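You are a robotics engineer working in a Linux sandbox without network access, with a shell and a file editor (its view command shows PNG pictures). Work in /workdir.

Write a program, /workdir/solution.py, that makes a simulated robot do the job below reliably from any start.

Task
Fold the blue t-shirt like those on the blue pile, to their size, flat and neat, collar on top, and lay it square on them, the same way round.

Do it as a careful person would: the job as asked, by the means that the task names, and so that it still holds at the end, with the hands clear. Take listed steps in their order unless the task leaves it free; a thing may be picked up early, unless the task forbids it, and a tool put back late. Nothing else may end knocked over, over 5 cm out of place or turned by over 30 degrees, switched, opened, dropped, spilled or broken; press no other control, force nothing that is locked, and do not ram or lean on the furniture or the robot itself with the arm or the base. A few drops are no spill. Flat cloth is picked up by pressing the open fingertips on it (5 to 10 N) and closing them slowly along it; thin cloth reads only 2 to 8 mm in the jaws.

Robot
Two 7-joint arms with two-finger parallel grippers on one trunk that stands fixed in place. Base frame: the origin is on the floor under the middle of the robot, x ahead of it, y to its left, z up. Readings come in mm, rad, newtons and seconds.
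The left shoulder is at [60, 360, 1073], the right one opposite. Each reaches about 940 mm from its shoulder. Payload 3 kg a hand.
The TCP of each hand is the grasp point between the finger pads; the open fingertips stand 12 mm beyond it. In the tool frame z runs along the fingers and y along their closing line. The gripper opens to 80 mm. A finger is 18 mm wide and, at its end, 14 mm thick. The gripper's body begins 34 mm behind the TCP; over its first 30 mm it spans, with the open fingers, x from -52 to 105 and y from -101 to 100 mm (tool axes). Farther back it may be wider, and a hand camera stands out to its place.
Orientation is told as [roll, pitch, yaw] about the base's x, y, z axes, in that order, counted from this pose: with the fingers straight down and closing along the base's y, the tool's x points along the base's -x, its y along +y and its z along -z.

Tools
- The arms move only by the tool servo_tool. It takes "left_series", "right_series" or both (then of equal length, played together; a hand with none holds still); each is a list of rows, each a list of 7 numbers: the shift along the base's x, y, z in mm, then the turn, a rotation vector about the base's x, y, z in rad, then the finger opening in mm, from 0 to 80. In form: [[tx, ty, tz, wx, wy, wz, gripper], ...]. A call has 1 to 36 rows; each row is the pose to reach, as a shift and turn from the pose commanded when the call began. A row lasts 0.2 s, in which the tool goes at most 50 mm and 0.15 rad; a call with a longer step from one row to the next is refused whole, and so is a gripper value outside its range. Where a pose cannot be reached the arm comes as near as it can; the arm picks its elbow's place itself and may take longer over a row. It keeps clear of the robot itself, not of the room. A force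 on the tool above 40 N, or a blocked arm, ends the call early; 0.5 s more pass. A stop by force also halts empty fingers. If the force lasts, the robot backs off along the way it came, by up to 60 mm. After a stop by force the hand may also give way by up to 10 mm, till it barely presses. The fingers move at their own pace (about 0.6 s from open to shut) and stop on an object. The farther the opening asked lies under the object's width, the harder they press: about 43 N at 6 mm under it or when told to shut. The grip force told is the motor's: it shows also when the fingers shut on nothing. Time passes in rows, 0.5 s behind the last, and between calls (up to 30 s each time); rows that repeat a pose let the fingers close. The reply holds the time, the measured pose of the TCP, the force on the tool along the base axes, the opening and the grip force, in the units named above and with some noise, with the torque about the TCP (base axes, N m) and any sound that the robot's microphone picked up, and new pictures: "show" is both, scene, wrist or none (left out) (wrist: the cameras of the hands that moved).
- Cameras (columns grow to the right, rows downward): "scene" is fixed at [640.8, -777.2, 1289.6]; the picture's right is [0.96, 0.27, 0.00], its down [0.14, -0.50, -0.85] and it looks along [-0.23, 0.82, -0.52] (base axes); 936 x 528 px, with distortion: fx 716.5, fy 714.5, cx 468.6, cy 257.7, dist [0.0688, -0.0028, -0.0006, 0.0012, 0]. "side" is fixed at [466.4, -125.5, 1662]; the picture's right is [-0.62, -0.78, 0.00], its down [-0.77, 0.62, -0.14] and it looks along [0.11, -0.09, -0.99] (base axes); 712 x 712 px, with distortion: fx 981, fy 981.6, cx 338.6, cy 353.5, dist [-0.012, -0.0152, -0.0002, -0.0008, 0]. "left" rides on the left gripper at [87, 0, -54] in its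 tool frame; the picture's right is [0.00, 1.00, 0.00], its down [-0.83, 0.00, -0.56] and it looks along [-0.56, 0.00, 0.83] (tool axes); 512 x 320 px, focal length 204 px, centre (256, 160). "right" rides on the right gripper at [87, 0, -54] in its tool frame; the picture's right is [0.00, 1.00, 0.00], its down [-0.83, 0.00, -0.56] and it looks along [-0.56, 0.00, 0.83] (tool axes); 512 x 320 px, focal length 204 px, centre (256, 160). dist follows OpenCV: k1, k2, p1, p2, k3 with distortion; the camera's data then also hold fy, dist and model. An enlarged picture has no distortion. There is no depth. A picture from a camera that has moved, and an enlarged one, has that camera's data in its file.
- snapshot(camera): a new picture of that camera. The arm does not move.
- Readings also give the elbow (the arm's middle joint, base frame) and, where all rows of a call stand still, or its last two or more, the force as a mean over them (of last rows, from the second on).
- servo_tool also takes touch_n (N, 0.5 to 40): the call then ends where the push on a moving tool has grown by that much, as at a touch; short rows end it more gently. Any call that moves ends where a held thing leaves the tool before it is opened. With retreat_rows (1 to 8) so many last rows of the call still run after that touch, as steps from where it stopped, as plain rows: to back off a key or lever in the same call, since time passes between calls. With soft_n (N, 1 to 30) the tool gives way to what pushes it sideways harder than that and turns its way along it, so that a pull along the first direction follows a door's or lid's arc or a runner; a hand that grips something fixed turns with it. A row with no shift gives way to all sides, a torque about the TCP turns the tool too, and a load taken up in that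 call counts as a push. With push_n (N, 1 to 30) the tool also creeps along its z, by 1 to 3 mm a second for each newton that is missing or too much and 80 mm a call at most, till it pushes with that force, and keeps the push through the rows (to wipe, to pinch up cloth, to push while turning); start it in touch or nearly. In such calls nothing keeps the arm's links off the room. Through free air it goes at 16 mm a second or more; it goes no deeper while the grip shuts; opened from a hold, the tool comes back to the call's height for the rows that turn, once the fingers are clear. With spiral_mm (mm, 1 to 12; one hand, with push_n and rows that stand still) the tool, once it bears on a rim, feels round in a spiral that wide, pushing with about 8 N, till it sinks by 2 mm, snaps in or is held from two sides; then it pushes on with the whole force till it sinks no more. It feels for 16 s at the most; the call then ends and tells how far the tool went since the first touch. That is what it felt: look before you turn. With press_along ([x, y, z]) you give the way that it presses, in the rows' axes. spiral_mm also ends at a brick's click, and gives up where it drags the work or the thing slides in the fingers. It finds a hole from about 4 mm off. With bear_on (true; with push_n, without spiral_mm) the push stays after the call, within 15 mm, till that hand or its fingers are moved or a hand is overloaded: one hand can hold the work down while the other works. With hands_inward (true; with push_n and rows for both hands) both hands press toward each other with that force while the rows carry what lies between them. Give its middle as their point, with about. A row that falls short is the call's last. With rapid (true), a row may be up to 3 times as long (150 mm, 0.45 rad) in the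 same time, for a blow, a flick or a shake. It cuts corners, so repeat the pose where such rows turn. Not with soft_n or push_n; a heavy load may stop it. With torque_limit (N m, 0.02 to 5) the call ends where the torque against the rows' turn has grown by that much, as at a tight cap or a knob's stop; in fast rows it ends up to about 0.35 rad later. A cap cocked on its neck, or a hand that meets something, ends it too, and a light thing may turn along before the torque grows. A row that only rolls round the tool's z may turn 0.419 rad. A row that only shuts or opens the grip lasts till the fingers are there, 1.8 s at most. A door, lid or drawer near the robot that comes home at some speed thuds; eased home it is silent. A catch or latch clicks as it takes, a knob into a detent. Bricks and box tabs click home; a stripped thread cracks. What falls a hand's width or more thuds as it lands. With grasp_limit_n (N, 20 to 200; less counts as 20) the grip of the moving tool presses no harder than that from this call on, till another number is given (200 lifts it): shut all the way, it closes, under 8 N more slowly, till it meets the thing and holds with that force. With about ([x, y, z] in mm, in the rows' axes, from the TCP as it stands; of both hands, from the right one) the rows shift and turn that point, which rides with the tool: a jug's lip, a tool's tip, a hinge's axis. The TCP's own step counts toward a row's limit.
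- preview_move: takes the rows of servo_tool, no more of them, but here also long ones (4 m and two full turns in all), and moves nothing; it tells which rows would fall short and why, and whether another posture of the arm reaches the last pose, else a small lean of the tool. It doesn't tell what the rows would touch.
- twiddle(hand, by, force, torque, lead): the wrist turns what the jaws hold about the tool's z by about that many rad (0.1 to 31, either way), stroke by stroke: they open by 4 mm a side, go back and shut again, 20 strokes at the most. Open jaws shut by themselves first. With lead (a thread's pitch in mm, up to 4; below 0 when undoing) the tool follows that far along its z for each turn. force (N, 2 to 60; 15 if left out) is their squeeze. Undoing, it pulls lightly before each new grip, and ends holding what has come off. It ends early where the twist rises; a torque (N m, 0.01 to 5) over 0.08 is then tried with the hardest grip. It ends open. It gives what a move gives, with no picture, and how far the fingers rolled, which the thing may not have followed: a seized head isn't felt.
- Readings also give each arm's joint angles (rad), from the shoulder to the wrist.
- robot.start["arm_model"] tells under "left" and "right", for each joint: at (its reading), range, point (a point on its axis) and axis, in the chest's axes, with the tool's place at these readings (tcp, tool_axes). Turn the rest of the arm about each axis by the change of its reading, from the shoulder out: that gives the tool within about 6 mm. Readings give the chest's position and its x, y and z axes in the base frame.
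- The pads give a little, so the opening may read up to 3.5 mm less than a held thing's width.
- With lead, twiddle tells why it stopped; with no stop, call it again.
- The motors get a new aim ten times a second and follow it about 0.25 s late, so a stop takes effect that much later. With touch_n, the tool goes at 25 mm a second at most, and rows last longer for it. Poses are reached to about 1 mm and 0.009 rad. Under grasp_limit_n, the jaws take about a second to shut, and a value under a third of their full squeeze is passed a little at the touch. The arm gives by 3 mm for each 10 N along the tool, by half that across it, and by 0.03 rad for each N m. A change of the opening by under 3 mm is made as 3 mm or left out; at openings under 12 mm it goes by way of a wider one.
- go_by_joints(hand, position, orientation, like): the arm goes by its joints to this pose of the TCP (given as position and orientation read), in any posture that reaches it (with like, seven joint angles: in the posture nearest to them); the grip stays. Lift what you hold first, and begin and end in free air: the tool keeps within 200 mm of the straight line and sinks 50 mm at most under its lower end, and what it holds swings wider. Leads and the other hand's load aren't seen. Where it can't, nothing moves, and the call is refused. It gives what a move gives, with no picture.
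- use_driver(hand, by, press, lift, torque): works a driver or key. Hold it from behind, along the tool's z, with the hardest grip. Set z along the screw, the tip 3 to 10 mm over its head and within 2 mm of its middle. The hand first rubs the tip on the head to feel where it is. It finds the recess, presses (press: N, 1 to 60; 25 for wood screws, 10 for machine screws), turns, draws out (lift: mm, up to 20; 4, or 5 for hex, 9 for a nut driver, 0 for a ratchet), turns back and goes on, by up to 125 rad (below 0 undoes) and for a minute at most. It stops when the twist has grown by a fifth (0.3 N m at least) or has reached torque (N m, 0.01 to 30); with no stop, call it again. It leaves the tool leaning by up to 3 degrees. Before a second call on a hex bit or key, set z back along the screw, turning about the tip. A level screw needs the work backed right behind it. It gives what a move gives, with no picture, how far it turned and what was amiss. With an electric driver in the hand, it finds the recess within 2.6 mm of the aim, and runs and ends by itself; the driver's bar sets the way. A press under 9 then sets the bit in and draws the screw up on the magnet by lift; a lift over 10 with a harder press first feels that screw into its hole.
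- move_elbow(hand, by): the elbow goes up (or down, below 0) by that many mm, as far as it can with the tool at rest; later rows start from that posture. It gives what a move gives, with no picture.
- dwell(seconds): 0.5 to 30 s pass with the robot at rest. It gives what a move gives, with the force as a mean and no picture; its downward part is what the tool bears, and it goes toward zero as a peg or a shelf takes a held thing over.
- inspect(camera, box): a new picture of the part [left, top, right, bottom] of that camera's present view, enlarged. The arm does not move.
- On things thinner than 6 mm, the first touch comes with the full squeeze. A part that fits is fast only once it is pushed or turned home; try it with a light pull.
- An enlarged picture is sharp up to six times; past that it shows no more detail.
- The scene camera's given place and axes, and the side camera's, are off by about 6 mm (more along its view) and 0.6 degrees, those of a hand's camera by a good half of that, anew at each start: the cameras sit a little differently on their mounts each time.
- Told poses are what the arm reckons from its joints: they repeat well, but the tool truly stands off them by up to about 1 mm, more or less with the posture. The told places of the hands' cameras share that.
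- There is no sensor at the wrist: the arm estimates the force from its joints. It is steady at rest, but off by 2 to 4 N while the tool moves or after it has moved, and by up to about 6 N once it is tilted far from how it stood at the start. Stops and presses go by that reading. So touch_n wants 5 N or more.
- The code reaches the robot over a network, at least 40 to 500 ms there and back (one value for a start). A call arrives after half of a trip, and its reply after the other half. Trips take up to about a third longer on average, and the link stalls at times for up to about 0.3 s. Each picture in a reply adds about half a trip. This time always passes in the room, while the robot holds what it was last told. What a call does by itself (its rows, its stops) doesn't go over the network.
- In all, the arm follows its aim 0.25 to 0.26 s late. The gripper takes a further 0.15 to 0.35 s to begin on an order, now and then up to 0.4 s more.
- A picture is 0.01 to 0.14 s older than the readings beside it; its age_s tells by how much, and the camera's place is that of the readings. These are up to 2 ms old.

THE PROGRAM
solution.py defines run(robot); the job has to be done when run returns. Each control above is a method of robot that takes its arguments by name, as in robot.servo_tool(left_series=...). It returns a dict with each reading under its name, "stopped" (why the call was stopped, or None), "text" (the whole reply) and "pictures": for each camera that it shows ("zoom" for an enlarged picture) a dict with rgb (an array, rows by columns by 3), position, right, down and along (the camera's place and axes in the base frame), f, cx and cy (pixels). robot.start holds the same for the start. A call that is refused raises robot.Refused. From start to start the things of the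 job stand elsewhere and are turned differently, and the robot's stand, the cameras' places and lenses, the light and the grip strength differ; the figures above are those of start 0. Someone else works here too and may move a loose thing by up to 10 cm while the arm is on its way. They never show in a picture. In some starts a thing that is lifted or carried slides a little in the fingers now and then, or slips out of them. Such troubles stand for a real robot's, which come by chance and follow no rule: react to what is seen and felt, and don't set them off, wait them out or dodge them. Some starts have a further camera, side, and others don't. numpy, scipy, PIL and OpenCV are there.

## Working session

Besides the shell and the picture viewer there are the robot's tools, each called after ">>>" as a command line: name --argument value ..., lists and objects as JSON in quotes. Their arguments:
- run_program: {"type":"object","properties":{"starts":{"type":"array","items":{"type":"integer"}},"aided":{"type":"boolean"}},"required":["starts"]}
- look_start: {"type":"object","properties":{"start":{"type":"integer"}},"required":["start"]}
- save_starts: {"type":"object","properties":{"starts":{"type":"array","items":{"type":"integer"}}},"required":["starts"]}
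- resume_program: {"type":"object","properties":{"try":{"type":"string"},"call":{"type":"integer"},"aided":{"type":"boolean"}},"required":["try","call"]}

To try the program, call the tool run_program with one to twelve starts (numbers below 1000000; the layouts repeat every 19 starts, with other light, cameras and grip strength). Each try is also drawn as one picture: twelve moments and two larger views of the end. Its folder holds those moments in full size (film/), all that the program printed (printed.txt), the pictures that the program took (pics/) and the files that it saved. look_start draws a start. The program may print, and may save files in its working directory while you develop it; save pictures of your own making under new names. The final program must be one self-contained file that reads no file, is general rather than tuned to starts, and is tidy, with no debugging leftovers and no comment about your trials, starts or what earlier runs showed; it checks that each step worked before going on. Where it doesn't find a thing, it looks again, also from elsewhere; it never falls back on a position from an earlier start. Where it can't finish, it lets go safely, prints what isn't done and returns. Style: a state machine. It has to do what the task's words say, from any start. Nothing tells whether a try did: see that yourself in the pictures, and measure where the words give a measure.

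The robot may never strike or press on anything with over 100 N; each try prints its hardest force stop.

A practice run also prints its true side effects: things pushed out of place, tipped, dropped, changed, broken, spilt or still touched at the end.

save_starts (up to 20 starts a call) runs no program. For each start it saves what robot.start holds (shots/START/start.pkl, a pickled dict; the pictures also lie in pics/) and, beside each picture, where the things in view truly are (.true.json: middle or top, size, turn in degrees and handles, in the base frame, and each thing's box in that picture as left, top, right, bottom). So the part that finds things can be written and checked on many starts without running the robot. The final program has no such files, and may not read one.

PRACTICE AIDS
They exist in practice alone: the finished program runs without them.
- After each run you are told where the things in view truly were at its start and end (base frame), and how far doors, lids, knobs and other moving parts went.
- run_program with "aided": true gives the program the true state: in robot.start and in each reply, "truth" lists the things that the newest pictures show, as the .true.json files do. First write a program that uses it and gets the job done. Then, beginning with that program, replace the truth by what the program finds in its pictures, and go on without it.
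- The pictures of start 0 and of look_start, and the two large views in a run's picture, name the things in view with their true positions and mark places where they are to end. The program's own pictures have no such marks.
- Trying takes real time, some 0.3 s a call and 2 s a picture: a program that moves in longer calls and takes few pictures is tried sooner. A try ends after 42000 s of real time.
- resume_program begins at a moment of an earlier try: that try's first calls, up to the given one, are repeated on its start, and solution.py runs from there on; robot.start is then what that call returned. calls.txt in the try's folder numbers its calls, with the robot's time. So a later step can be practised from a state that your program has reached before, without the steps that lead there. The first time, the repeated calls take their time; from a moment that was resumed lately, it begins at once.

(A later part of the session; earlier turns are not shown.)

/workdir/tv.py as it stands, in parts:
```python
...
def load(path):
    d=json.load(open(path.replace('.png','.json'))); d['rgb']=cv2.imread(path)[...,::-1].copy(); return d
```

```bash
cd /workdir && ls dev runs && cat dev/base.py
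```

```text
dev:
base.py
e1.py
e2.py
e3.py
e4.py
e5.py
e6.py

runs:
002_start1
003_start8
004_start8
005_start1
005_start13
005_start17
005_start4
005_start7
005_start8
006_start1
006_start13
006_start15
006_start8
007_start1
007_start14
007_start15
007_start18
007_start5
007_start6
007_start8
007_start9
008_start12
009_start12
import time, math, json
import numpy as np, cv2
from scipy import ndimage as ndi
from scipy.spatial.transform import Rotation as Rot
R0 = np.diag([-1., 1., -1.])
SH = {'left': np.array([60., 360., 1073.]), 'right': np.array([60., -360., 1073.])}
SG = {'left': -1., 'right': 1.}
TZ = 740.
def rot(v): return Rot.from_rotvec(v).as_matrix()
def unit(v): v = np.asarray(v, float); return v/np.linalg.norm(v)
def dirv(a): return np.array([np.cos(a), np.sin(a)])
def ang(v): return float(np.arctan2(v[1], v[0]))
def wrap(a): return (a+np.pi) % (2*np.pi)-np.pi
def P3(xy, z): return np.array([xy[0], xy[1], z], float)
def LOG(*a):
    with open('log.txt', 'a') as f: print(*a, file=f)
def orient(yaw, lean):
    """lean: 2-vector, direction in which the fingertips lean, rad."""
    return rot([lean[1], -lean[0], 0]) @ rot([0, 0, yaw]) @ R0
def wrist_dist(h, p, R):
    z = R[:, 2]; c = p-207*z; v = SH[h]-c; v = v-z*(v@z)
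    return np.linalg.norm(c+88*unit(v)-SH[h])
def azim(h, p): return ang(np.asarray(p)[:2]-SH[h][:2])
def pick_yaw(h, p, close, rel=None):
    """yaw whose closing line lies along angle close; nearest to rel (outward yaw relative to the arm)."""
    rel = 1.75 if rel is None else rel
    want = azim(h, p)+SG[h]*rel
    y = close-np.pi/2
    return want+((y-want+np.pi/2) % np.pi-np.pi/2)
def free_lean(h, p, yaw, lim=690):
    d = dirv(azim(h, p))
    for t in np.arange(0, 1.1, 0.05):
        if wrist_dist(h, p, orient(yaw, d*t)) < lim: break
    return d*t
def table_lean(h, p, yaw, lim=705):
    d = dirv(yaw); s = np.sign(d @ dirv(azim(h, p)))
    for t in np.arange(0, 0.61 if s < 0 else 0.26, 0.05):
        if wrist_dist(h, p, orient(yaw, s*d*t)) < lim: break
    return s*d*t
def project(pic, P):
    d = P-np.asarray(pic['position'])
    z = d @ np.asarray(pic['along']); x = d @ np.asarray(pic['right'])/z; y = d @ np.asarray(pic['down'])/z
    u = pic['f']*x+pic['cx']; v = pic.get('fy', pic['f'])*y+pic['cy']
    return np.where(z > 0, u, -99), np.where(z > 0, v, -99)
X1, Y1, NX, NY, RES = 1100., 500., 667, 867, 1.5
def to_xy(rc): rc = np.asarray(rc, float); return np.stack([X1-rc[..., 0]*RES, Y1-rc[..., 1]*RES], -1)
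def to_px(xy): xy = np.asarray(xy, float); return np.stack([(Y1-xy[..., 1])/RES, (X1-xy[..., 0])/RES], -1)
GRID = to_xy(np.stack(np.meshgrid(np.arange(NX), np.arange(NY), indexing='ij'), -1))
def topview(pics, z=743.):
    P = np.concatenate([GRID, np.full((NX, NY, 1), z)], -1); out = np.zeros((NX, NY, 3), np.uint8)
    for pic in pics:
        u, v = project(pic, P); H, W = pic['rgb'].shape[:2]
        ok = (u >= 0.5) & (u <= W-0.5) & (v >= 0.5) & (v <= H-0.5)
        out[ok] = cv2.remap(pic['rgb'], (u-.5).astype('f4'), (v-.5).astype('f4'), cv2.INTER_LINEAR)[ok]
    return out
def blue(img):
    f = cv2.GaussianBlur(img, (0, 0), 1).astype(float)+3
    return (f[..., 2]/f[..., 1] > 1.22) & (f[..., 2]/f[..., 0] > 1.45)
class Rig:
    def __init__(s, robot):
        s.robot = robot; s.r = robot.start; s.t0 = time.time(); s.n = 0
        s.cmd = {}
        for h in SH:
            w = s.r[h+'_grip_width']; s.sync(h, 80. if w > 75 else 0. if w < 16 else w)
    def sync(s, h, grip):
        R = s.R(h); z = R[:, 2]; t = np.arccos(np.clip(-z[2], -1, 1)); lean = z[:2]/max(np.linalg.norm(z[:2]), 1e-9)*t
        M = rot([lean[1], -lean[0], 0]).T @ R @ R0; yaw = ang(M[:2, 0])
        want = azim(h, s.p(h))+SG[h]*0.78; yaw = want+wrap(yaw-want)
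        s.cmd[h] = np.array([*s.p(h), yaw, *lean, grip])
    def p(s, h): return np.array(s.r[h+'_position'], float)
    def R(s, h): return Rot.from_euler('xyz', s.r[h+'_orientation']).as_matrix() @ R0
    def w(s, h): return s.r[h+'_grip_width']
    def log(s, *a):
        r = s.r
        LOG('[%.0f/%.1f]' % (time.time()-s.t0, r['time_s']), *a, '| L', np.round(r['left_position']), r['left_grip_width'], np.round(r['left_contact_force']), 'R', np.round(r['right_position']), r['right_grip_width'], np.round(r['right_contact_force']))
    def servo(s, **kw):
        s.r = s.robot.servo_tool(**kw)
        for l in s.r['text'].split('\n'):
            if 'out of reach' in l or (l.startswith('stopped') and 'as was asked' not in l) or 'sound' in l: LOG('   !!', l[:230])
        return s.r
    def way(s, h, p=None, yaw=None, lean=None, grip=None, prev=None):
        c = (s.cmd[h] if prev is None else prev).copy()
        if p is not None: c[:3] = p
        if yaw is not None: c[3] = yaw
        if lean is not None: c[4:6] = free_lean(h, c[:3], c[3]) if isinstance(lean, str) else lean
        if grip is not None: c[6] = grip
        return c
    def path(s, paths, step=45., **kw):
        """paths: hand -> list of dicts (p, yaw, lean, grip, n)"""
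        hands = list(paths); cur = {h: s.cmd[h] for h in hands}; rows = {h: [] for h in hands}
        for i in range(len(paths[hands[0]])):
            k = 1; nxt = {}
            for h in hands:
                d = dict(paths[h][i]); k = max(k, d.pop('n', 1)); st = d.pop('step', step)
                nxt[h] = s.way(h, prev=cur[h], **d); e = nxt[h]-cur[h]
                k = max(k, int(np.ceil(max(np.linalg.norm(e[:3])/st, (np.linalg.norm(e[3:6]))/0.135))))
            for h in hands: rows[h] += [cur[h]+(nxt[h]-cur[h])*j/k for j in range(1, k+1)]
            cur = nxt
        N = len(rows[hands[0]]); show = kw.pop('show', 'none')
        for i in range(0, N, 36):
            args = {}
            for h in hands:
                b = s.cmd[h]; Rb = orient(b[3], b[4:6])
                args[h+'_series'] = [[*map(float, c[:3]-b[:3]), *map(float, Rot.from_matrix(orient(c[3], c[4:6]) @ Rb.T).as_rotvec()), float(np.clip(c[6], 0, 80))] for c in rows[h][i:i+36]]
                s.cmd[h] = rows[h][i:i+36][-1]
            s.servo(show=show if i+36 >= N else 'none', **args, **kw)
            if s.r['stopped'] or 'out of reach' in s.r['text'] or 'push_n' in kw:
                for h in hands: s.sync(h, s.cmd[h][6])
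                if s.r['stopped'] or 'out of reach' in s.r['text']: return False
        return True
    def go(s, h, p=None, yaw=None, lean=None, grip=None, **kw): return s.path({h: [dict(p=p, yaw=yaw, lean=lean, grip=grip)]}, **kw)
    def truth(s, cams=('scene', 'right', 'left', 'side')):
        for c in cams:
            r = s.robot.snapshot(camera=c)
            for t in r['truth']:
                if t['name'] == 'blue t-shirt':
                    LOG('   truth', np.array(t['own_corners']+[t['neck']]).astype(int).tolist(), t['lies_open'], t['top_z'])
                    return np.array(t['own_corners']+[t['neck']])
    def park(s, h):
        p = s.cmd[h][:3]
        return [dict(p=P3(p, max(p[2], 900)), grip=80), dict(p=[380, -SG[h]*480, 1100], yaw=SG[h]*1.57, lean=(0, 0))]
    def look(s, xy, name, h='right', z=1290.):
        yaw = SG[h]*np.pi; lean = np.array([0.6, 0]); R = orient(yaw, lean)
        p = P3(xy, z)-R @ [87, 0, -54]; c = s.cmd[h]
        s.path({h: [dict(p=P3(c, max(c[2], 930)), grip=80), dict(p=p, yaw=yaw, lean=lean)]})
        r = s.robot.snapshot(camera=h); pics = [r['pictures'][h]]
        for t in r.get('truth', []):
            if t['name'] == 'blue t-shirt':
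                s.C = np.array(t['own_corners']+[t['neck']]); LOG('   truth', s.C.astype(int).tolist(), t['lies_open'], t['top_z'])
        for box in ([128, 0, 384, 160], [128, 120, 384, 280]): pics.append(s.robot.inspect(camera=h, box=box)['pictures']['zoom'])
        img = topview(pics); s.n += 1
        cv2.imwrite('top_%02d_%s.jpg' % (s.n, name), img[..., ::-1], [1, 93])
        return img
    def pinch(s, G, width=40., force=7., rows=5):
        """G: hand -> (xy, closing angle)"""
        A, B = {}, {}
        for h, (xy, close) in G.items():
            p = P3(xy, 756); yaw = pick_yaw(h, p, close); lean = table_lean(h, p, yaw)
            if wrist_dist(h, p, orient(yaw, lean)) > 705:
                yaw = pick_yaw(h, p, close, 2.2); lean = table_lean(h, p, yaw)
            A[h] = [dict(p=P3(s.cmd[h], max(s.cmd[h][2], 880))), dict(p=P3(xy, 880), yaw=yaw, lean=lean, grip=width), dict(p=P3(xy, 785))]
            B[h] = [dict(p=P3(xy, 750), step=10)]
        s.path(A)
        for h in G:
            s.path({h: B[h]}, touch_n=5); s.log('touch', h)
        s.path({h: [dict(grip=0, n=rows), dict(n=2)] for h in G}, push_n=force); s.log('pinched')
def blob(img, near):
    lab, n = ndi.label(ndi.binary_opening(blue(img), iterations=2)); px = to_px(near).astype(int)
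    dist = ndi.distance_transform_edt(lab == 0, return_indices=True)[1]
    return lab == lab[dist[0][px[1], px[0]], dist[1][px[1], px[0]]]
def tail(m, d):
    pts = GRID[m]; tip = pts[np.argmax(pts @ d)]
    return tip, unit(pts[np.linalg.norm(pts-tip, axis=1) < 50].mean(0)-tip)
```

```bash
cd /workdir && cat dev/e5.py && cat tv.py mont.py tops.py
```

```text
def lay2(g, cy, span, x0, x1, depth, shake=0, name=''):
    def W(x, z, sp=span, **k): return {h: [dict(p=[x, cy-SG[h]*sp/2, z], **k)] for h in SH}
    def seq(*ws): return {h: sum((w[h] for w in ws), []) for h in SH}
    top = TZ+depth+60
    if shake == 1:
        g.path(seq(*[W(x0-60, top+dz, sp=span-s, step=140) for dz, s in ((90, 40), (90, 40), (0, 0), (0, 0), (90, 40), (90, 40), (0, 0), (0, 0), (0, 0))]), rapid=True)
    if shake == 2:
        g.path(seq(W(x0-60, top+80, sp=span-200), W(x0-60, top+80, sp=span)))
    g.log('stretched'); g.truth(('scene', 'side', 'left', 'right'))
    run = x0-x1-60
    g.path(seq(W(x0, top), W(x0, top, n=3), W(x0-20, TZ+depth-5, step=30), W(x0-60, TZ+depth-35, step=30), W(x1+10, TZ+max(25, depth-35-run), step=35), W(x1, 762, step=25), {h: [dict(grip=40)] for h in SH}, W(x1, 762, n=2), W(x1, 880)))
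    g.log('laid'+name)
def run(robot):
    g = Rig(robot)
    T = {t['name']: t for t in robot.start['truth']}
    C = np.array(T['blue t-shirt']['own_corners']); c = np.array(T['blue t-shirt']['centre'])
    yel = np.array(T['yellow cloth']['centre']); xe = round((yel[0]-6)/50)*50-270; yc = yel[1]+305
    var = int(abs(c[0])) % 3
    LOG('xe', xe, 'yc', yc, 'var', var)
    g.path({'left': g.park('left')})
    mid = np.array([xe+200, yc])
    img = g.look(mid, 'start'); h = 'right'
    tip, d = tail(blob(img, c[:2]), np.array([1., 0]))
    for it in range(2):
        g.pinch({h: (tip+d*22, ang(d))})
        p = g.cmd[h][:3]; end = np.array([xe+110, yc-200])
        g.path({h: [dict(p=P3(p, 1000), lean='free'), dict(p=P3(end+[0, 380], 1320), yaw=0.5, lean='free'), dict(n=2), dict(p=P3(end+[0, 340], 1230), lean='free'), dict(p=P3(end, 900), lean='free', step=35)]}); g.log('dragged')
        if it == 0:
            g.path({h: [dict(p=P3(end, 800)), dict(grip=60), dict(n=2), dict(p=P3(end, 900))]})
            img = g.look(mid, 'rope')
        else:
            img = g.look([xe+120, yc+130], 'held', 'left', 1200)
        tip, d = tail(blob(img, end+[0, 150]), np.array([0, 1.])); LOG('tip', tip, d)
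    L = np.linalg.norm(tip+d*22-end)+135; LOG('L', L)
    g.pinch({'left': (tip+d*22, ang(d))})
    span = min(L-20, 465)
    x0 = xe+300
    g.path({h: [dict(p=P3(g.cmd[h], 1000)), dict(p=[x0-60, yc-SG[h]*span/2, 1130], lean='free')] for h in SH})
    lay2(g, yc-20, span, x0, xe+40, 300, var)
    g.path({'left': g.park('left')})
    img = g.look(mid, 'diag'); C = g.C[:, :2]
    A = [C[4]+(C[i]-C[4])*0.55 for i in (2, 3)]; A.sort(key=lambda a: -a[1])
    e = A[0]-A[1]; LOG('sh dist', np.linalg.norm(e))
    g.pinch({'left': (A[0], ang(e)+np.pi/2), 'right': (A[1], ang(e)+np.pi/2)})
    span = 250; x0 = xe+400
    g.path({h: [dict(p=P3(g.cmd[h], 1000), lean='free'), dict(p=[x0-60, yc-SG[h]*span/2, 1200], yaw=SG[h]*np.pi/2, lean='free')] for h in SH})
    lay2(g, yc, span, x0, xe+50, 370, var)
    g.path({'left': g.park('left')})
    g.look(mid, 'flat')
import numpy as np, cv2, pickle, json
def project(pic, P):
    d = P - np.asarray(pic['position'])
    z = d @ np.asarray(pic['along']); x = d @ np.asarray(pic['right'])/z; y = d @ np.asarray(pic['down'])/z
    r2 = x*x+y*y
    if 'dist' in pic and pic['dist'] is not None:
        k1,k2,p1,p2,k3 = pic['dist']
        g = 1+k1*r2+k2*r2**2+k3*r2**3
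        x,y = x*g+2*p1*x*y+p2*(r2+2*x*x), y*g+p1*(r2+2*y*y)+2*p2*x*y
    u = pic['f']*x+pic['cx']; v = pic.get('fy',pic['f'])*y+pic['cy']
    bad=(z<=0)|(r2>3)
    u[bad]=-10; v[bad]=-10
    return u,v
def top(pic, x0=150,x1=1150,y0=-950,y1=650,s=2.0,z=742):
    xs=np.arange(x1,x0,-s); ys=np.arange(y1,y0,-s)
    X,Y=np.meshgrid(xs,ys,indexing='ij')
    P=np.stack([X,Y,np.full_like(X,z)],-1)
    u,v=project(pic,P)
    return cv2.remap(pic['rgb'],u.astype('f4'),v.astype('f4'),cv2.INTER_LINEAR)
def load(path):
    d=json.load(open(path.replace('.png','.json'))); d['rgb']=cv2.imread(path)[...,::-1].copy(); return d
import sys, cv2, numpy as np, os
from PIL import Image, ImageDraw
def mont(files, out='v/a.jpg', w=512, nc=3, h=None):
    ims=[Image.open(f).convert('RGB') for f in files]
    h=h or max(int(w*i.size[1]/i.size[0]) for i in ims[:1])
    nr=(len(ims)+nc-1)//nc
    M=Image.new('RGB',(w*nc,h*nr))
    for k,(f,i) in enumerate(zip(files,ims)):
        s=min(w/i.size[0],h/i.size[1]); i=i.resize((int(i.size[0]*s),int(i.size[1]*s)),Image.LANCZOS)
        ImageDraw.Draw(i).text((3,3),os.path.basename(f)[:-4],fill=(255,0,0),font_size=14)
        M.paste(i,((k%nc)*w,(k//nc)*h))
    M.save(out,quality=88)
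if __name__=='__main__':
    w=int(sys.argv[1]); nc=int(sys.argv[2]); mont(sys.argv[3:],w=w,nc=nc)
import sys,glob,cv2,numpy as np,os
# tops.py scale ncols files...: crops around the shirt
def crop(f,S=500):
    im=cv2.imread(f); g=cv2.GaussianBlur(im,(0,0),1).astype(float)+3
    gr=(g[...,1]/g[...,0]>1.1)&(g[...,1]/g[...,2]>1.2)
    gr=cv2.morphologyEx(gr.astype('u1'),cv2.MORPH_OPEN,np.ones((9,9),'u1'))
    r,c=np.nonzero(gr); r1=int(np.percentile(r,99.5))+70; c0=int(np.percentile(c,0.5))-60
    im=cv2.copyMakeBorder(im,300,300,300,300,0)
    return im[r1-S+40+300:r1+300,c0+300:c0+S+300]
w=int(sys.argv[1]); nc=int(sys.argv[2]); fs=sys.argv[3:]
h=int(w*460/500); nr=(len(fs)+nc-1)//nc; M=np.zeros((nr*h,nc*w,3),'u1')
for k,f in enumerate(fs):
    t=cv2.resize(crop(f),(w,h),interpolation=cv2.INTER_AREA); cv2.putText(t,f.split('start',1)[1].replace('top_','')[:-4],(3,14),0,.5,(0,0,255),1)
    M[k//nc*h:k//nc*h+h,k%nc*w:k%nc*w+w]=t
cv2.imwrite('v/a.jpg',M,[1,88])
```

```bash
cd /workdir && ls runs/007_start5 runs/007_start5/pics | head -60 && python3 tops.py 330 4 runs/007_start{5,8,9,18}/top_0[134]*.jpg && ls start0/pics
```

```text
runs/007_start5:
calls.txt
film
film.png
log.txt
pics
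printed.txt
solution.py
top_01_start.jpg
top_02_rope.jpg
top_03_held.jpg
top_04_diag.jpg
top_05_flat.jpg

runs/007_start5/pics:
000_left.json
000_left.png
000_right.json
000_right.png
000_scene.json
000_scene.png
000_side.json
000_side.png
004_right.json
004_right.png
005_zoom.json
005_zoom.png
006_zoom.json
006_zoom.png
016_right.json
016_right.png
017_zoom.json
017_zoom.png
018_zoom.json
018_zoom.png
029_left.json
029_left.png
030_zoom.json
030_zoom.png
031_zoom.json
031_zoom.png
039_scene.json
039_scene.png
045_right.json
045_right.png
046_zoom.json
046_zoom.png
047_zoom.json
047_zoom.png
057_scene.json
057_scene.png
063_right.json
063_right.png
064_zoom.json
064_zoom.png
065_zoom.json
065_zoom.png
000_left.json
000_left.png
000_right.json
000_right.png
000_scene.json
000_scene.png
000_side.json
000_side.png
```

View /workdir/v/a.jpg

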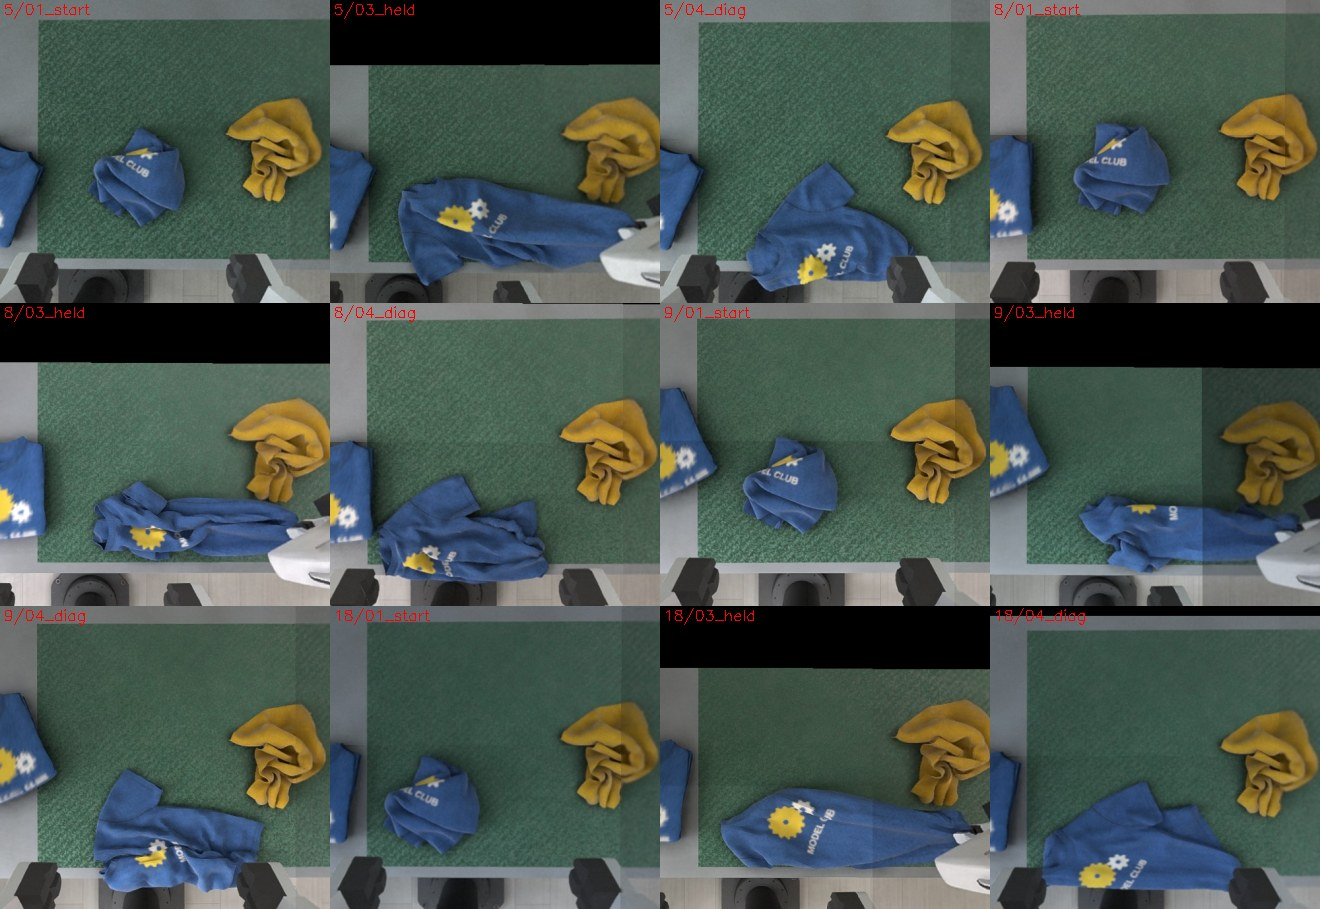

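View /workdir/start0/pics/000_scene.png

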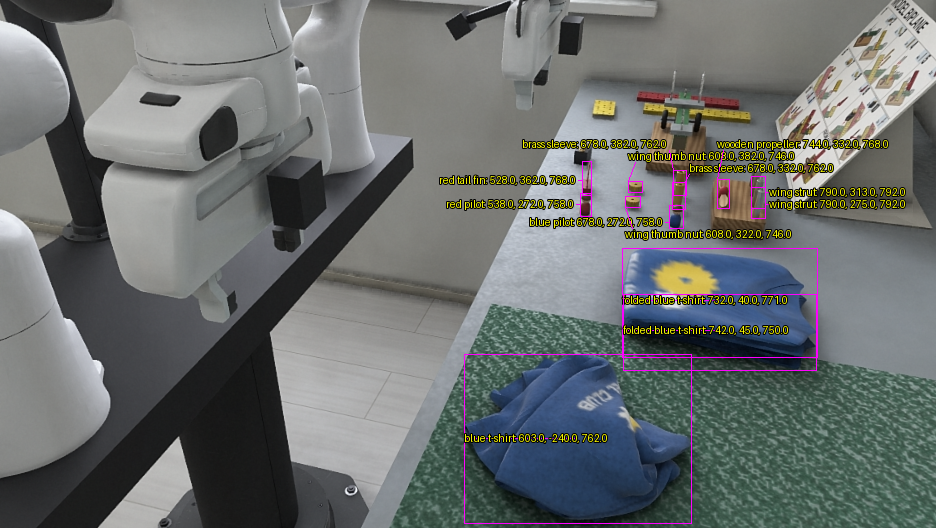

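```bash
cd /workdir && cat runs/007_start9/log.txt | cut -c1-200 | tail -22; sed -n 40,52p runs/007_start9/calls.txt | cut -c1-160; python3 - <<'E'
import json,glob,numpy as np,pickle
for s in range(19):
    T={}
    for f in glob.glob(f'shots/{s}/**/*.true.json',recursive=True):
        d=json.load(open(f)); d=d if isinstance(d,list) else d.get('things',d)
        for t in d:
            k=t['name']+('%d'%t['centre'][2] if 'folded' in t['name'] else '')
            T[k]=t
    y=T.get('yellow cloth'); p=[T[k] for k in T if 'folded' in k]
    p=sorted(p,key=lambda t:-t['centre'][2])
    print(s,'yel',y and np.round(y['centre'][:2]),'pile',p and (np.round(p[0]['centre']),p[0].get('yaw')),'shirt',np.round(T['blue t-shirt']['centre'][:2]))
print(p[0])
E
```

```text
   truth [[412, -258, 858], [494, -241, 778], [353, -37, 741], [361, 31, 743], [483, 94, 743]] 0.28 904.0
tip [468.5 113. ] [-0.16361155 -0.98652484]
L 439.31690044037504
[472/64.8] touch left | L [465.  91. 759.] 40.0 [ 0. -0.  3.] R [ 440. -212.  897.] 5.0 [-1.  3. -0.]
[503/67.2] pinched | L [465.  90. 758.] 3.2 [-0. -0.  8.] R [ 440. -212.  897.] 5.0 [-0.  3. -0.]
[558/72.4] stretched | L [ 569.  174. 1098.] 3.6 [ -0. -12.   0.] R [ 570. -237. 1098.] 5.0 [ 0. 12. -0.]
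   truth [[541, -264, 1049], [576, -260, 961], [594, 48, 851], [526, 51, 944], [592, 165, 1071]] 0.2 1105.0
[620/79.5] laid | L [370. 179. 877.] 39.6 [-1. -1.  0.] R [ 370. -241.  877.] 40.0 [-0.  1. -2.]
   truth [[328, -268, 741], [448, -281, 742], [574, 36, 742], [421, -3, 741], [373, 75, 754]] 0.49 785.0
sh dist 86.84080262180909
   !! left hand out of reach, approached as far as the arm can: row 12 (row 12: the arm would meet the other arm; short by 21.0 mm and 0.052 rad)
   !! right hand out of reach, approached as far as the arm can: row 12 (row 12: the arm would meet the other arm; short by 9.0 mm and 0.017 rad)
   !! stopped in row 12 (left hand): the force on the tool passed its limit at 49 N (the readings are from after the stop) (hand on the other arm); the commanded pose is now the measured one
[631/96.4] touch left | L [472. 119. 887.] 39.6 [-0.  0. -2.] R [419.   9. 923.] 43.9 [-1.  1. -0.]
[631/97.5] touch right | L [472. 119. 887.] 39.6 [-1.  1. -1.] R [418.   9. 921.] 40.0 [ 2. -0.  0.]
[633/99.9] pinched | L [472. 119. 876.] 0.0 [-1.  0. -1.] R [419.  10. 913.] 0.0 [0. 1. 1.]
   !! left hand out of reach, approached as far as the arm can: row 1 (row 1: joint 1 at its end (1 is at the shoulder); short by 11.0 mm and 0.0 rad)
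[636/105.0] stretched | L [ 670.   96. 1250.] 0.0 [-1. -2. -0.] R [ 670. -117. 1261.] 0.0 [ 1.  1. -1.]
   truth [[328, -268, 741], [448, -281, 742], [574, 36, 742], [421, -3, 741], [373, 75, 754]] 0.49 785.0
   !! left hand out of reach, approached as far as the arm can: row 2 (row 2: joint 1 at its end (1 is at the shoulder); short by 6.0 mm and 0.0 rad)
[638/106.9] laid | L [ 706.  108. 1201.] 0.0 [-1.  0.  1.] R [ 709. -130. 1200.] 0.0 [ 0.  1. -0.]
   truth [[328, -268, 741], [448, -281, 742], [574, 36, 742], [421, -3, 741], [373, 75, 754]] 0.49 785.0
40 99.9 s servo_tool
41 103.7 s servo_tool
42 105.0 s servo_tool
43 105.1 s snapshot
44 106.9 s servo_tool
45 110.8 s servo_tool
46 115.0 s servo_tool
47 115.1 s snapshot
48 115.2 s inspect
49 115.3 s inspect
0 yel [ 706. -567.] pile (array([732.,  40., 771.]), -88.0) shirt [ 603. -240.]
1 yel [ 606. -517.] pile (array([610., 154., 771.]), -74.0) shirt [ 570. -127.]
2 yel [ 656. -367.] pile (array([685., 255., 771.]), -111.0) shirt [562.   8.]
3 yel [ 606. -617.] pile (array([492.,  58., 771.]), -90.0) shirt [ 614. -239.]
4 yel [ 656. -467.] pile (array([589., 157., 771.]), -79.0) shirt [ 628. -112.]
5 yel [ 605. -517.] pile (array([516., 126., 771.]), -110.0) shirt [ 550. -214.]
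6 yel [ 556. -367.] pile (array([579., 271., 771.]), -62.0) shirt [505.   0.]
7 yel [ 656. -567.] pile (array([703., 115., 771.]), -75.0) shirt [ 636. -189.]
8 yel [ 606. -417.] pile (array([525., 198., 771.]), -86.0) shirt [568. -89.]
9 yel [ 605. -317.] pile (array([628., 299., 771.]), -63.0) shirt [538.  11.]
10 yel None pile (array([736., 150., 771.]), -118.0) shirt [ 611. -176.]
11 yel None pile (array([634.,  96., 771.]), -94.0) shirt [ 623. -250.]
12 yel [ 755. -517.] pile (array([743., 154., 771.]), -65.0) shirt [ 718. -219.]
13 yel [ 656. -517.] pile (array([533., 159., 771.]), -83.0) shirt [ 658. -213.]
14 yel [ 505. -317.] pile (array([386., 326., 771.]), -98.0) shirt [475.  61.]
15 yel [ 505. -317.] pile (array([473., 300., 771.]), -90.0) shirt [469.  26.]
16 yel None pile (array([534.,  -9., 771.]), -112.0) shirt [ 583. -279.]
17 yel [ 706. -467.] pile (array([743., 128., 771.]), -81.0) shirt [636. -92.]
18 yel [ 556. -367.] pile (array([480., 290., 771.]), -95.0) shirt [452.  21.]
{'name': 'folded blue t-shirt', 'centre': [480.0, 290.0, 771.0], 'size': [189.0, 229.0, 21.0], 'yaw': -95.0, 'tilt': 0, 'foot_top_z': [761.0, 782.0], 'box': [283, 0, 469, 136]}
```

View /workdir/runs/007_start9/top_04_diag.jpg

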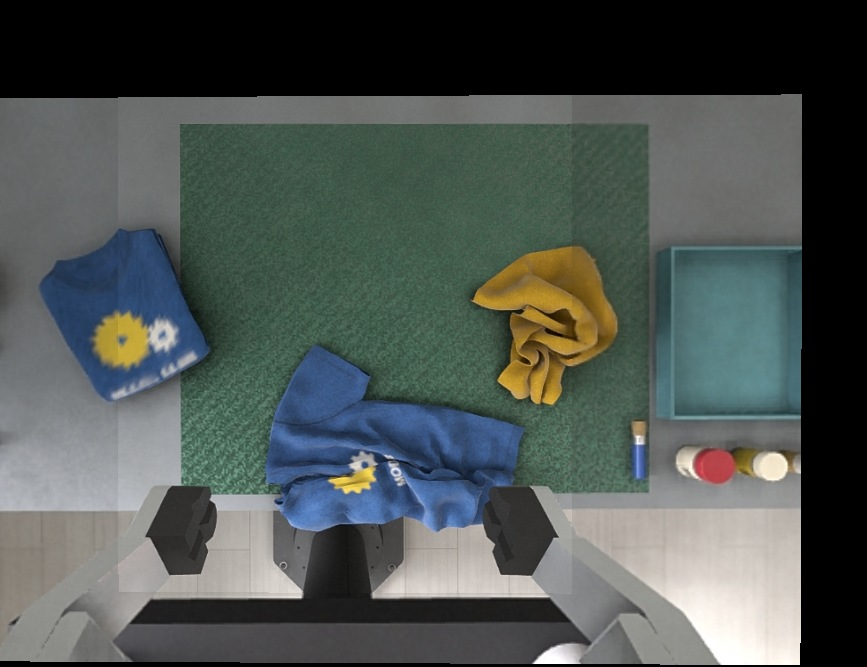

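```bash
cd /workdir && cat dev/e6.py | head -50; python3 - <<'E'
import pickle,numpy as np
D=pickle.load(open('runs/009_start12/D.pkl','rb')); print(len(D),type(D[0])); print(D[0] if not isinstance(D[0],dict) else list(D[0].keys()))
S=pickle.load(open('shots/0/start.pkl','rb'))
for j in S['arm_model']['right']['joints'] if isinstance(S['arm_model']['right'],dict) and 'joints' in S['arm_model']['right'] else [S['arm_model']['right']]: print(j)
print([k for k in S])
for s in range(19):
    S=pickle.load(open(f'shots/{s}/start.pkl','rb')); print(s,{c:np.round(p['position']).astype(int).tolist() for c,p in S['pictures'].items() if c in('scene','side')},np.round(S['left_position']),np.round(S['right_position']))
E
sed -n 30,40p runs/007_start9/calls.txt
```

```text
import pickle
def run(robot):
    g = Rig(robot); D = []
    for x, y, z in ((500, -100, 900), (320, 0, 900), (550, -250, 900), (430, -330, 900), (680, 0, 900), (500, 220, 900)):
        for phi in (np.pi/2, np.pi/2+0.45, np.pi/2-0.45, 0.5, np.pi-0.5):
            d = dirv(phi); c = np.array([x, y]); out = []
            if any(not 250 < wrist_dist(h, P3(c-SG[h]*d*140, z), R0) < 705 for h in SH): continue
            for t in (0, 0.2):
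                g.path({h: [dict(p=P3(g.cmd[h][:2]+[0, -SG[h]*60], 950)), dict(p=[450, -SG[h]*300, 1000], yaw=SG[h]*np.pi/2, lean=(0, 0), grip=0)] for h in SH})
                ok = g.path({h: [dict(p=P3(c-SG[h]*d*140, z), yaw=phi-np.pi*(h == 'left'), lean=SG[h]*d*t)] for h in SH})
                if ok: g.path({h: [dict(p=P3(c-SG[h]*d*45, z), step=5)] for h in SH})
                D.append({k: v for k, v in g.r.items() if k != 'pictures'})
                out.append((t, int(np.linalg.norm(g.p('left')-g.p('right'))), np.round(g.r['left_joint angles'], 1)[[2, 4]].tolist(), np.round(g.r['right_joint angles'], 1)[[2, 4]].tolist()))
            LOG(x, y, 'phi %.2f' % phi, out)
    pickle.dump(D, open('D.pkl', 'wb'))
40 <class 'dict'>
['stopped', 'text', 'time_s', 'left_position', 'left_orientation', 'left_contact_force', 'left_torque', 'left_grip_width', 'left_gripper_force', 'left_joint angles', 'left_elbow', 'right_position', 'right_orientation', 'right_contact_force', 'right_torque', 'right_grip_width', 'right_gripper_force', 'right_joint angles', 'right_elbow', "left joints allow a turn about the tool's z of", "right joints allow a turn about the tool's z of", 'chest position', 'chest axes', 'stops so far', 'stopped in row 19 (left hand)', 'truth']
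{'at': [-0.17855, -0.67125, 0.07767, 2.85972, 0.06056, 0.95243, -0.15272], 'range': [[-2.86234, 2.86234], [-1.72788, 1.72788], [-2.86234, 2.86234], [0.10472, 3.03687], [-2.86234, 2.86234], [-0.57596, 3.12414], [-3.64774, 2.07694]], 'point': [[60.0, -360.0, 0.0], [60.0, -360.0, 0.0], [-133.4, -325.1, 247.4], [-68.9, -330.2, 298.6], [288.3, -380.1, 143.1], [288.3, -380.1, 143.1], [375.3, -393.3, 36.1]], 'axis': [[0.0, 0.0, 1.0], [0.1777, 0.9841, 0.0], [-0.6121, 0.1105, 0.783], [0.1174, 0.9919, -0.0482], [0.8055, -0.1235, -0.5796], [0.1524, 0.9883, 0.0011], [0.0003, 0.0011, -1.0]], 'slides': [False, False, False, False, False, False, False], 'tcp': [375.3, -393.2, -63.9], 'tool_axes': [[-1.0, 0.0003, -0.0003], [0.0003, 1.0, 0.0011], [0.0003, 0.0011, -1.0]]}
['stopped', 'text', 'time_s', 'left_position', 'left_orientation', 'left_contact_force', 'left_torque', 'left_grip_width', 'left_gripper_force', 'left_joint angles', 'left_elbow', 'right_position', 'right_orientation', 'right_contact_force', 'right_torque', 'right_grip_width', 'right_gripper_force', 'right_joint angles', 'right_elbow', 'chest position', 'chest axes', 'pictures', 'arm_model']
0 {'scene': [641, -777, 1290], 'side': [466, -126, 1662]} [ 478.   82. 1004.] [ 376. -393. 1009.]
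1 {'scene': [838, -173, 1501], 'side': [242, -19, 1581]} [ 486.   12. 1091.] [ 476. -363. 1048.]
2 {'scene': [925, 263, 1337], 'side': [425, 65, 1596]} [ 545.  173. 1017.] [ 539. -196. 1037.]
3 {'scene': [877, -535, 1436], 'side': [224, -320, 1596]} [ 484.  -31. 1069.] [ 412. -478. 1023.]
4 {'scene': [274, -725, 1285], 'side': [270, 2, 1582]} [481.  66. 999.] [ 548. -379. 1046.]
5 {'scene': [816, -534, 1474], 'side': [306, 41, 1650]} [ 689.  118. 1026.] [ 390. -338. 1057.]
6 {'scene': [212, -609, 1367], 'side': [517, 35, 1720]} [ 577.  291. 1082.] [ 577. -244.  993.]
7 {'scene': [912, -413, 1482], 'side': [249, -186, 1610]} [ 560.   22. 1051.] [ 372. -415. 1042.]
8 {'scene': [923, -370, 1409], 'side': [457, 118, 1646]} [ 657.  166. 1002.] [ 528. -251. 1092.]
9 {'scene': [817, 433, 1469], 'side': [255, 126, 1655]} [ 473.  269. 1033.] [ 625. -191. 1057.]
10 {'scene': [843, 444, 1316], 'side': [749, -159, 1650]} [ 668.  104. 1087.] [ 414. -344. 1097.]
11 {'scene': [927, -600, 1362], 'side': [554, -123, 1651]} [ 562.    8. 1005.] [ 393. -386. 1078.]
12 {'scene': [1004, 328, 1349], 'side': [709, -122, 1642]} [ 640.  173. 1006.] [ 530. -340. 1012.]
13 {'scene': [867, -561, 1360], 'side': [308, -77, 1612]} [ 586.  114. 1000.] [ 478. -367. 1018.]
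14 {'scene': [186, 716, 1340], 'side': [208, 173, 1700]} [ 527.  318. 1056.] [ 562. -186. 1085.]
15 {'scene': [825, 436, 1430], 'side': [173, -22, 1667]} [ 469.  262. 1031.] [ 574. -157. 1086.]
16 {'scene': [724, -610, 1475], 'side': [622, -16, 1603]} [ 518.  -22. 1040.] [ 322. -421. 1070.]
17 {'scene': [888, -651, 1335], 'side': [495, -163, 1707]} [ 648.  191. 1035.] [ 533. -386. 1019.]
18 {'scene': [354, -650, 1351], 'side': [153, -25, 1618]} [ 533.  152. 1006.] [ 653. -233. 1038.]
30 72.5 s snapshot
31 79.5 s servo_tool
32 82.9 s servo_tool
33 88.8 s servo_tool
34 88.9 s snapshot
35 89.0 s inspect
36 89.1 s inspect
37 93.9 s servo_tool
38 96.4 s servo_tool
39 97.5 s servo_tool
40 99.9 s servo_tool
```

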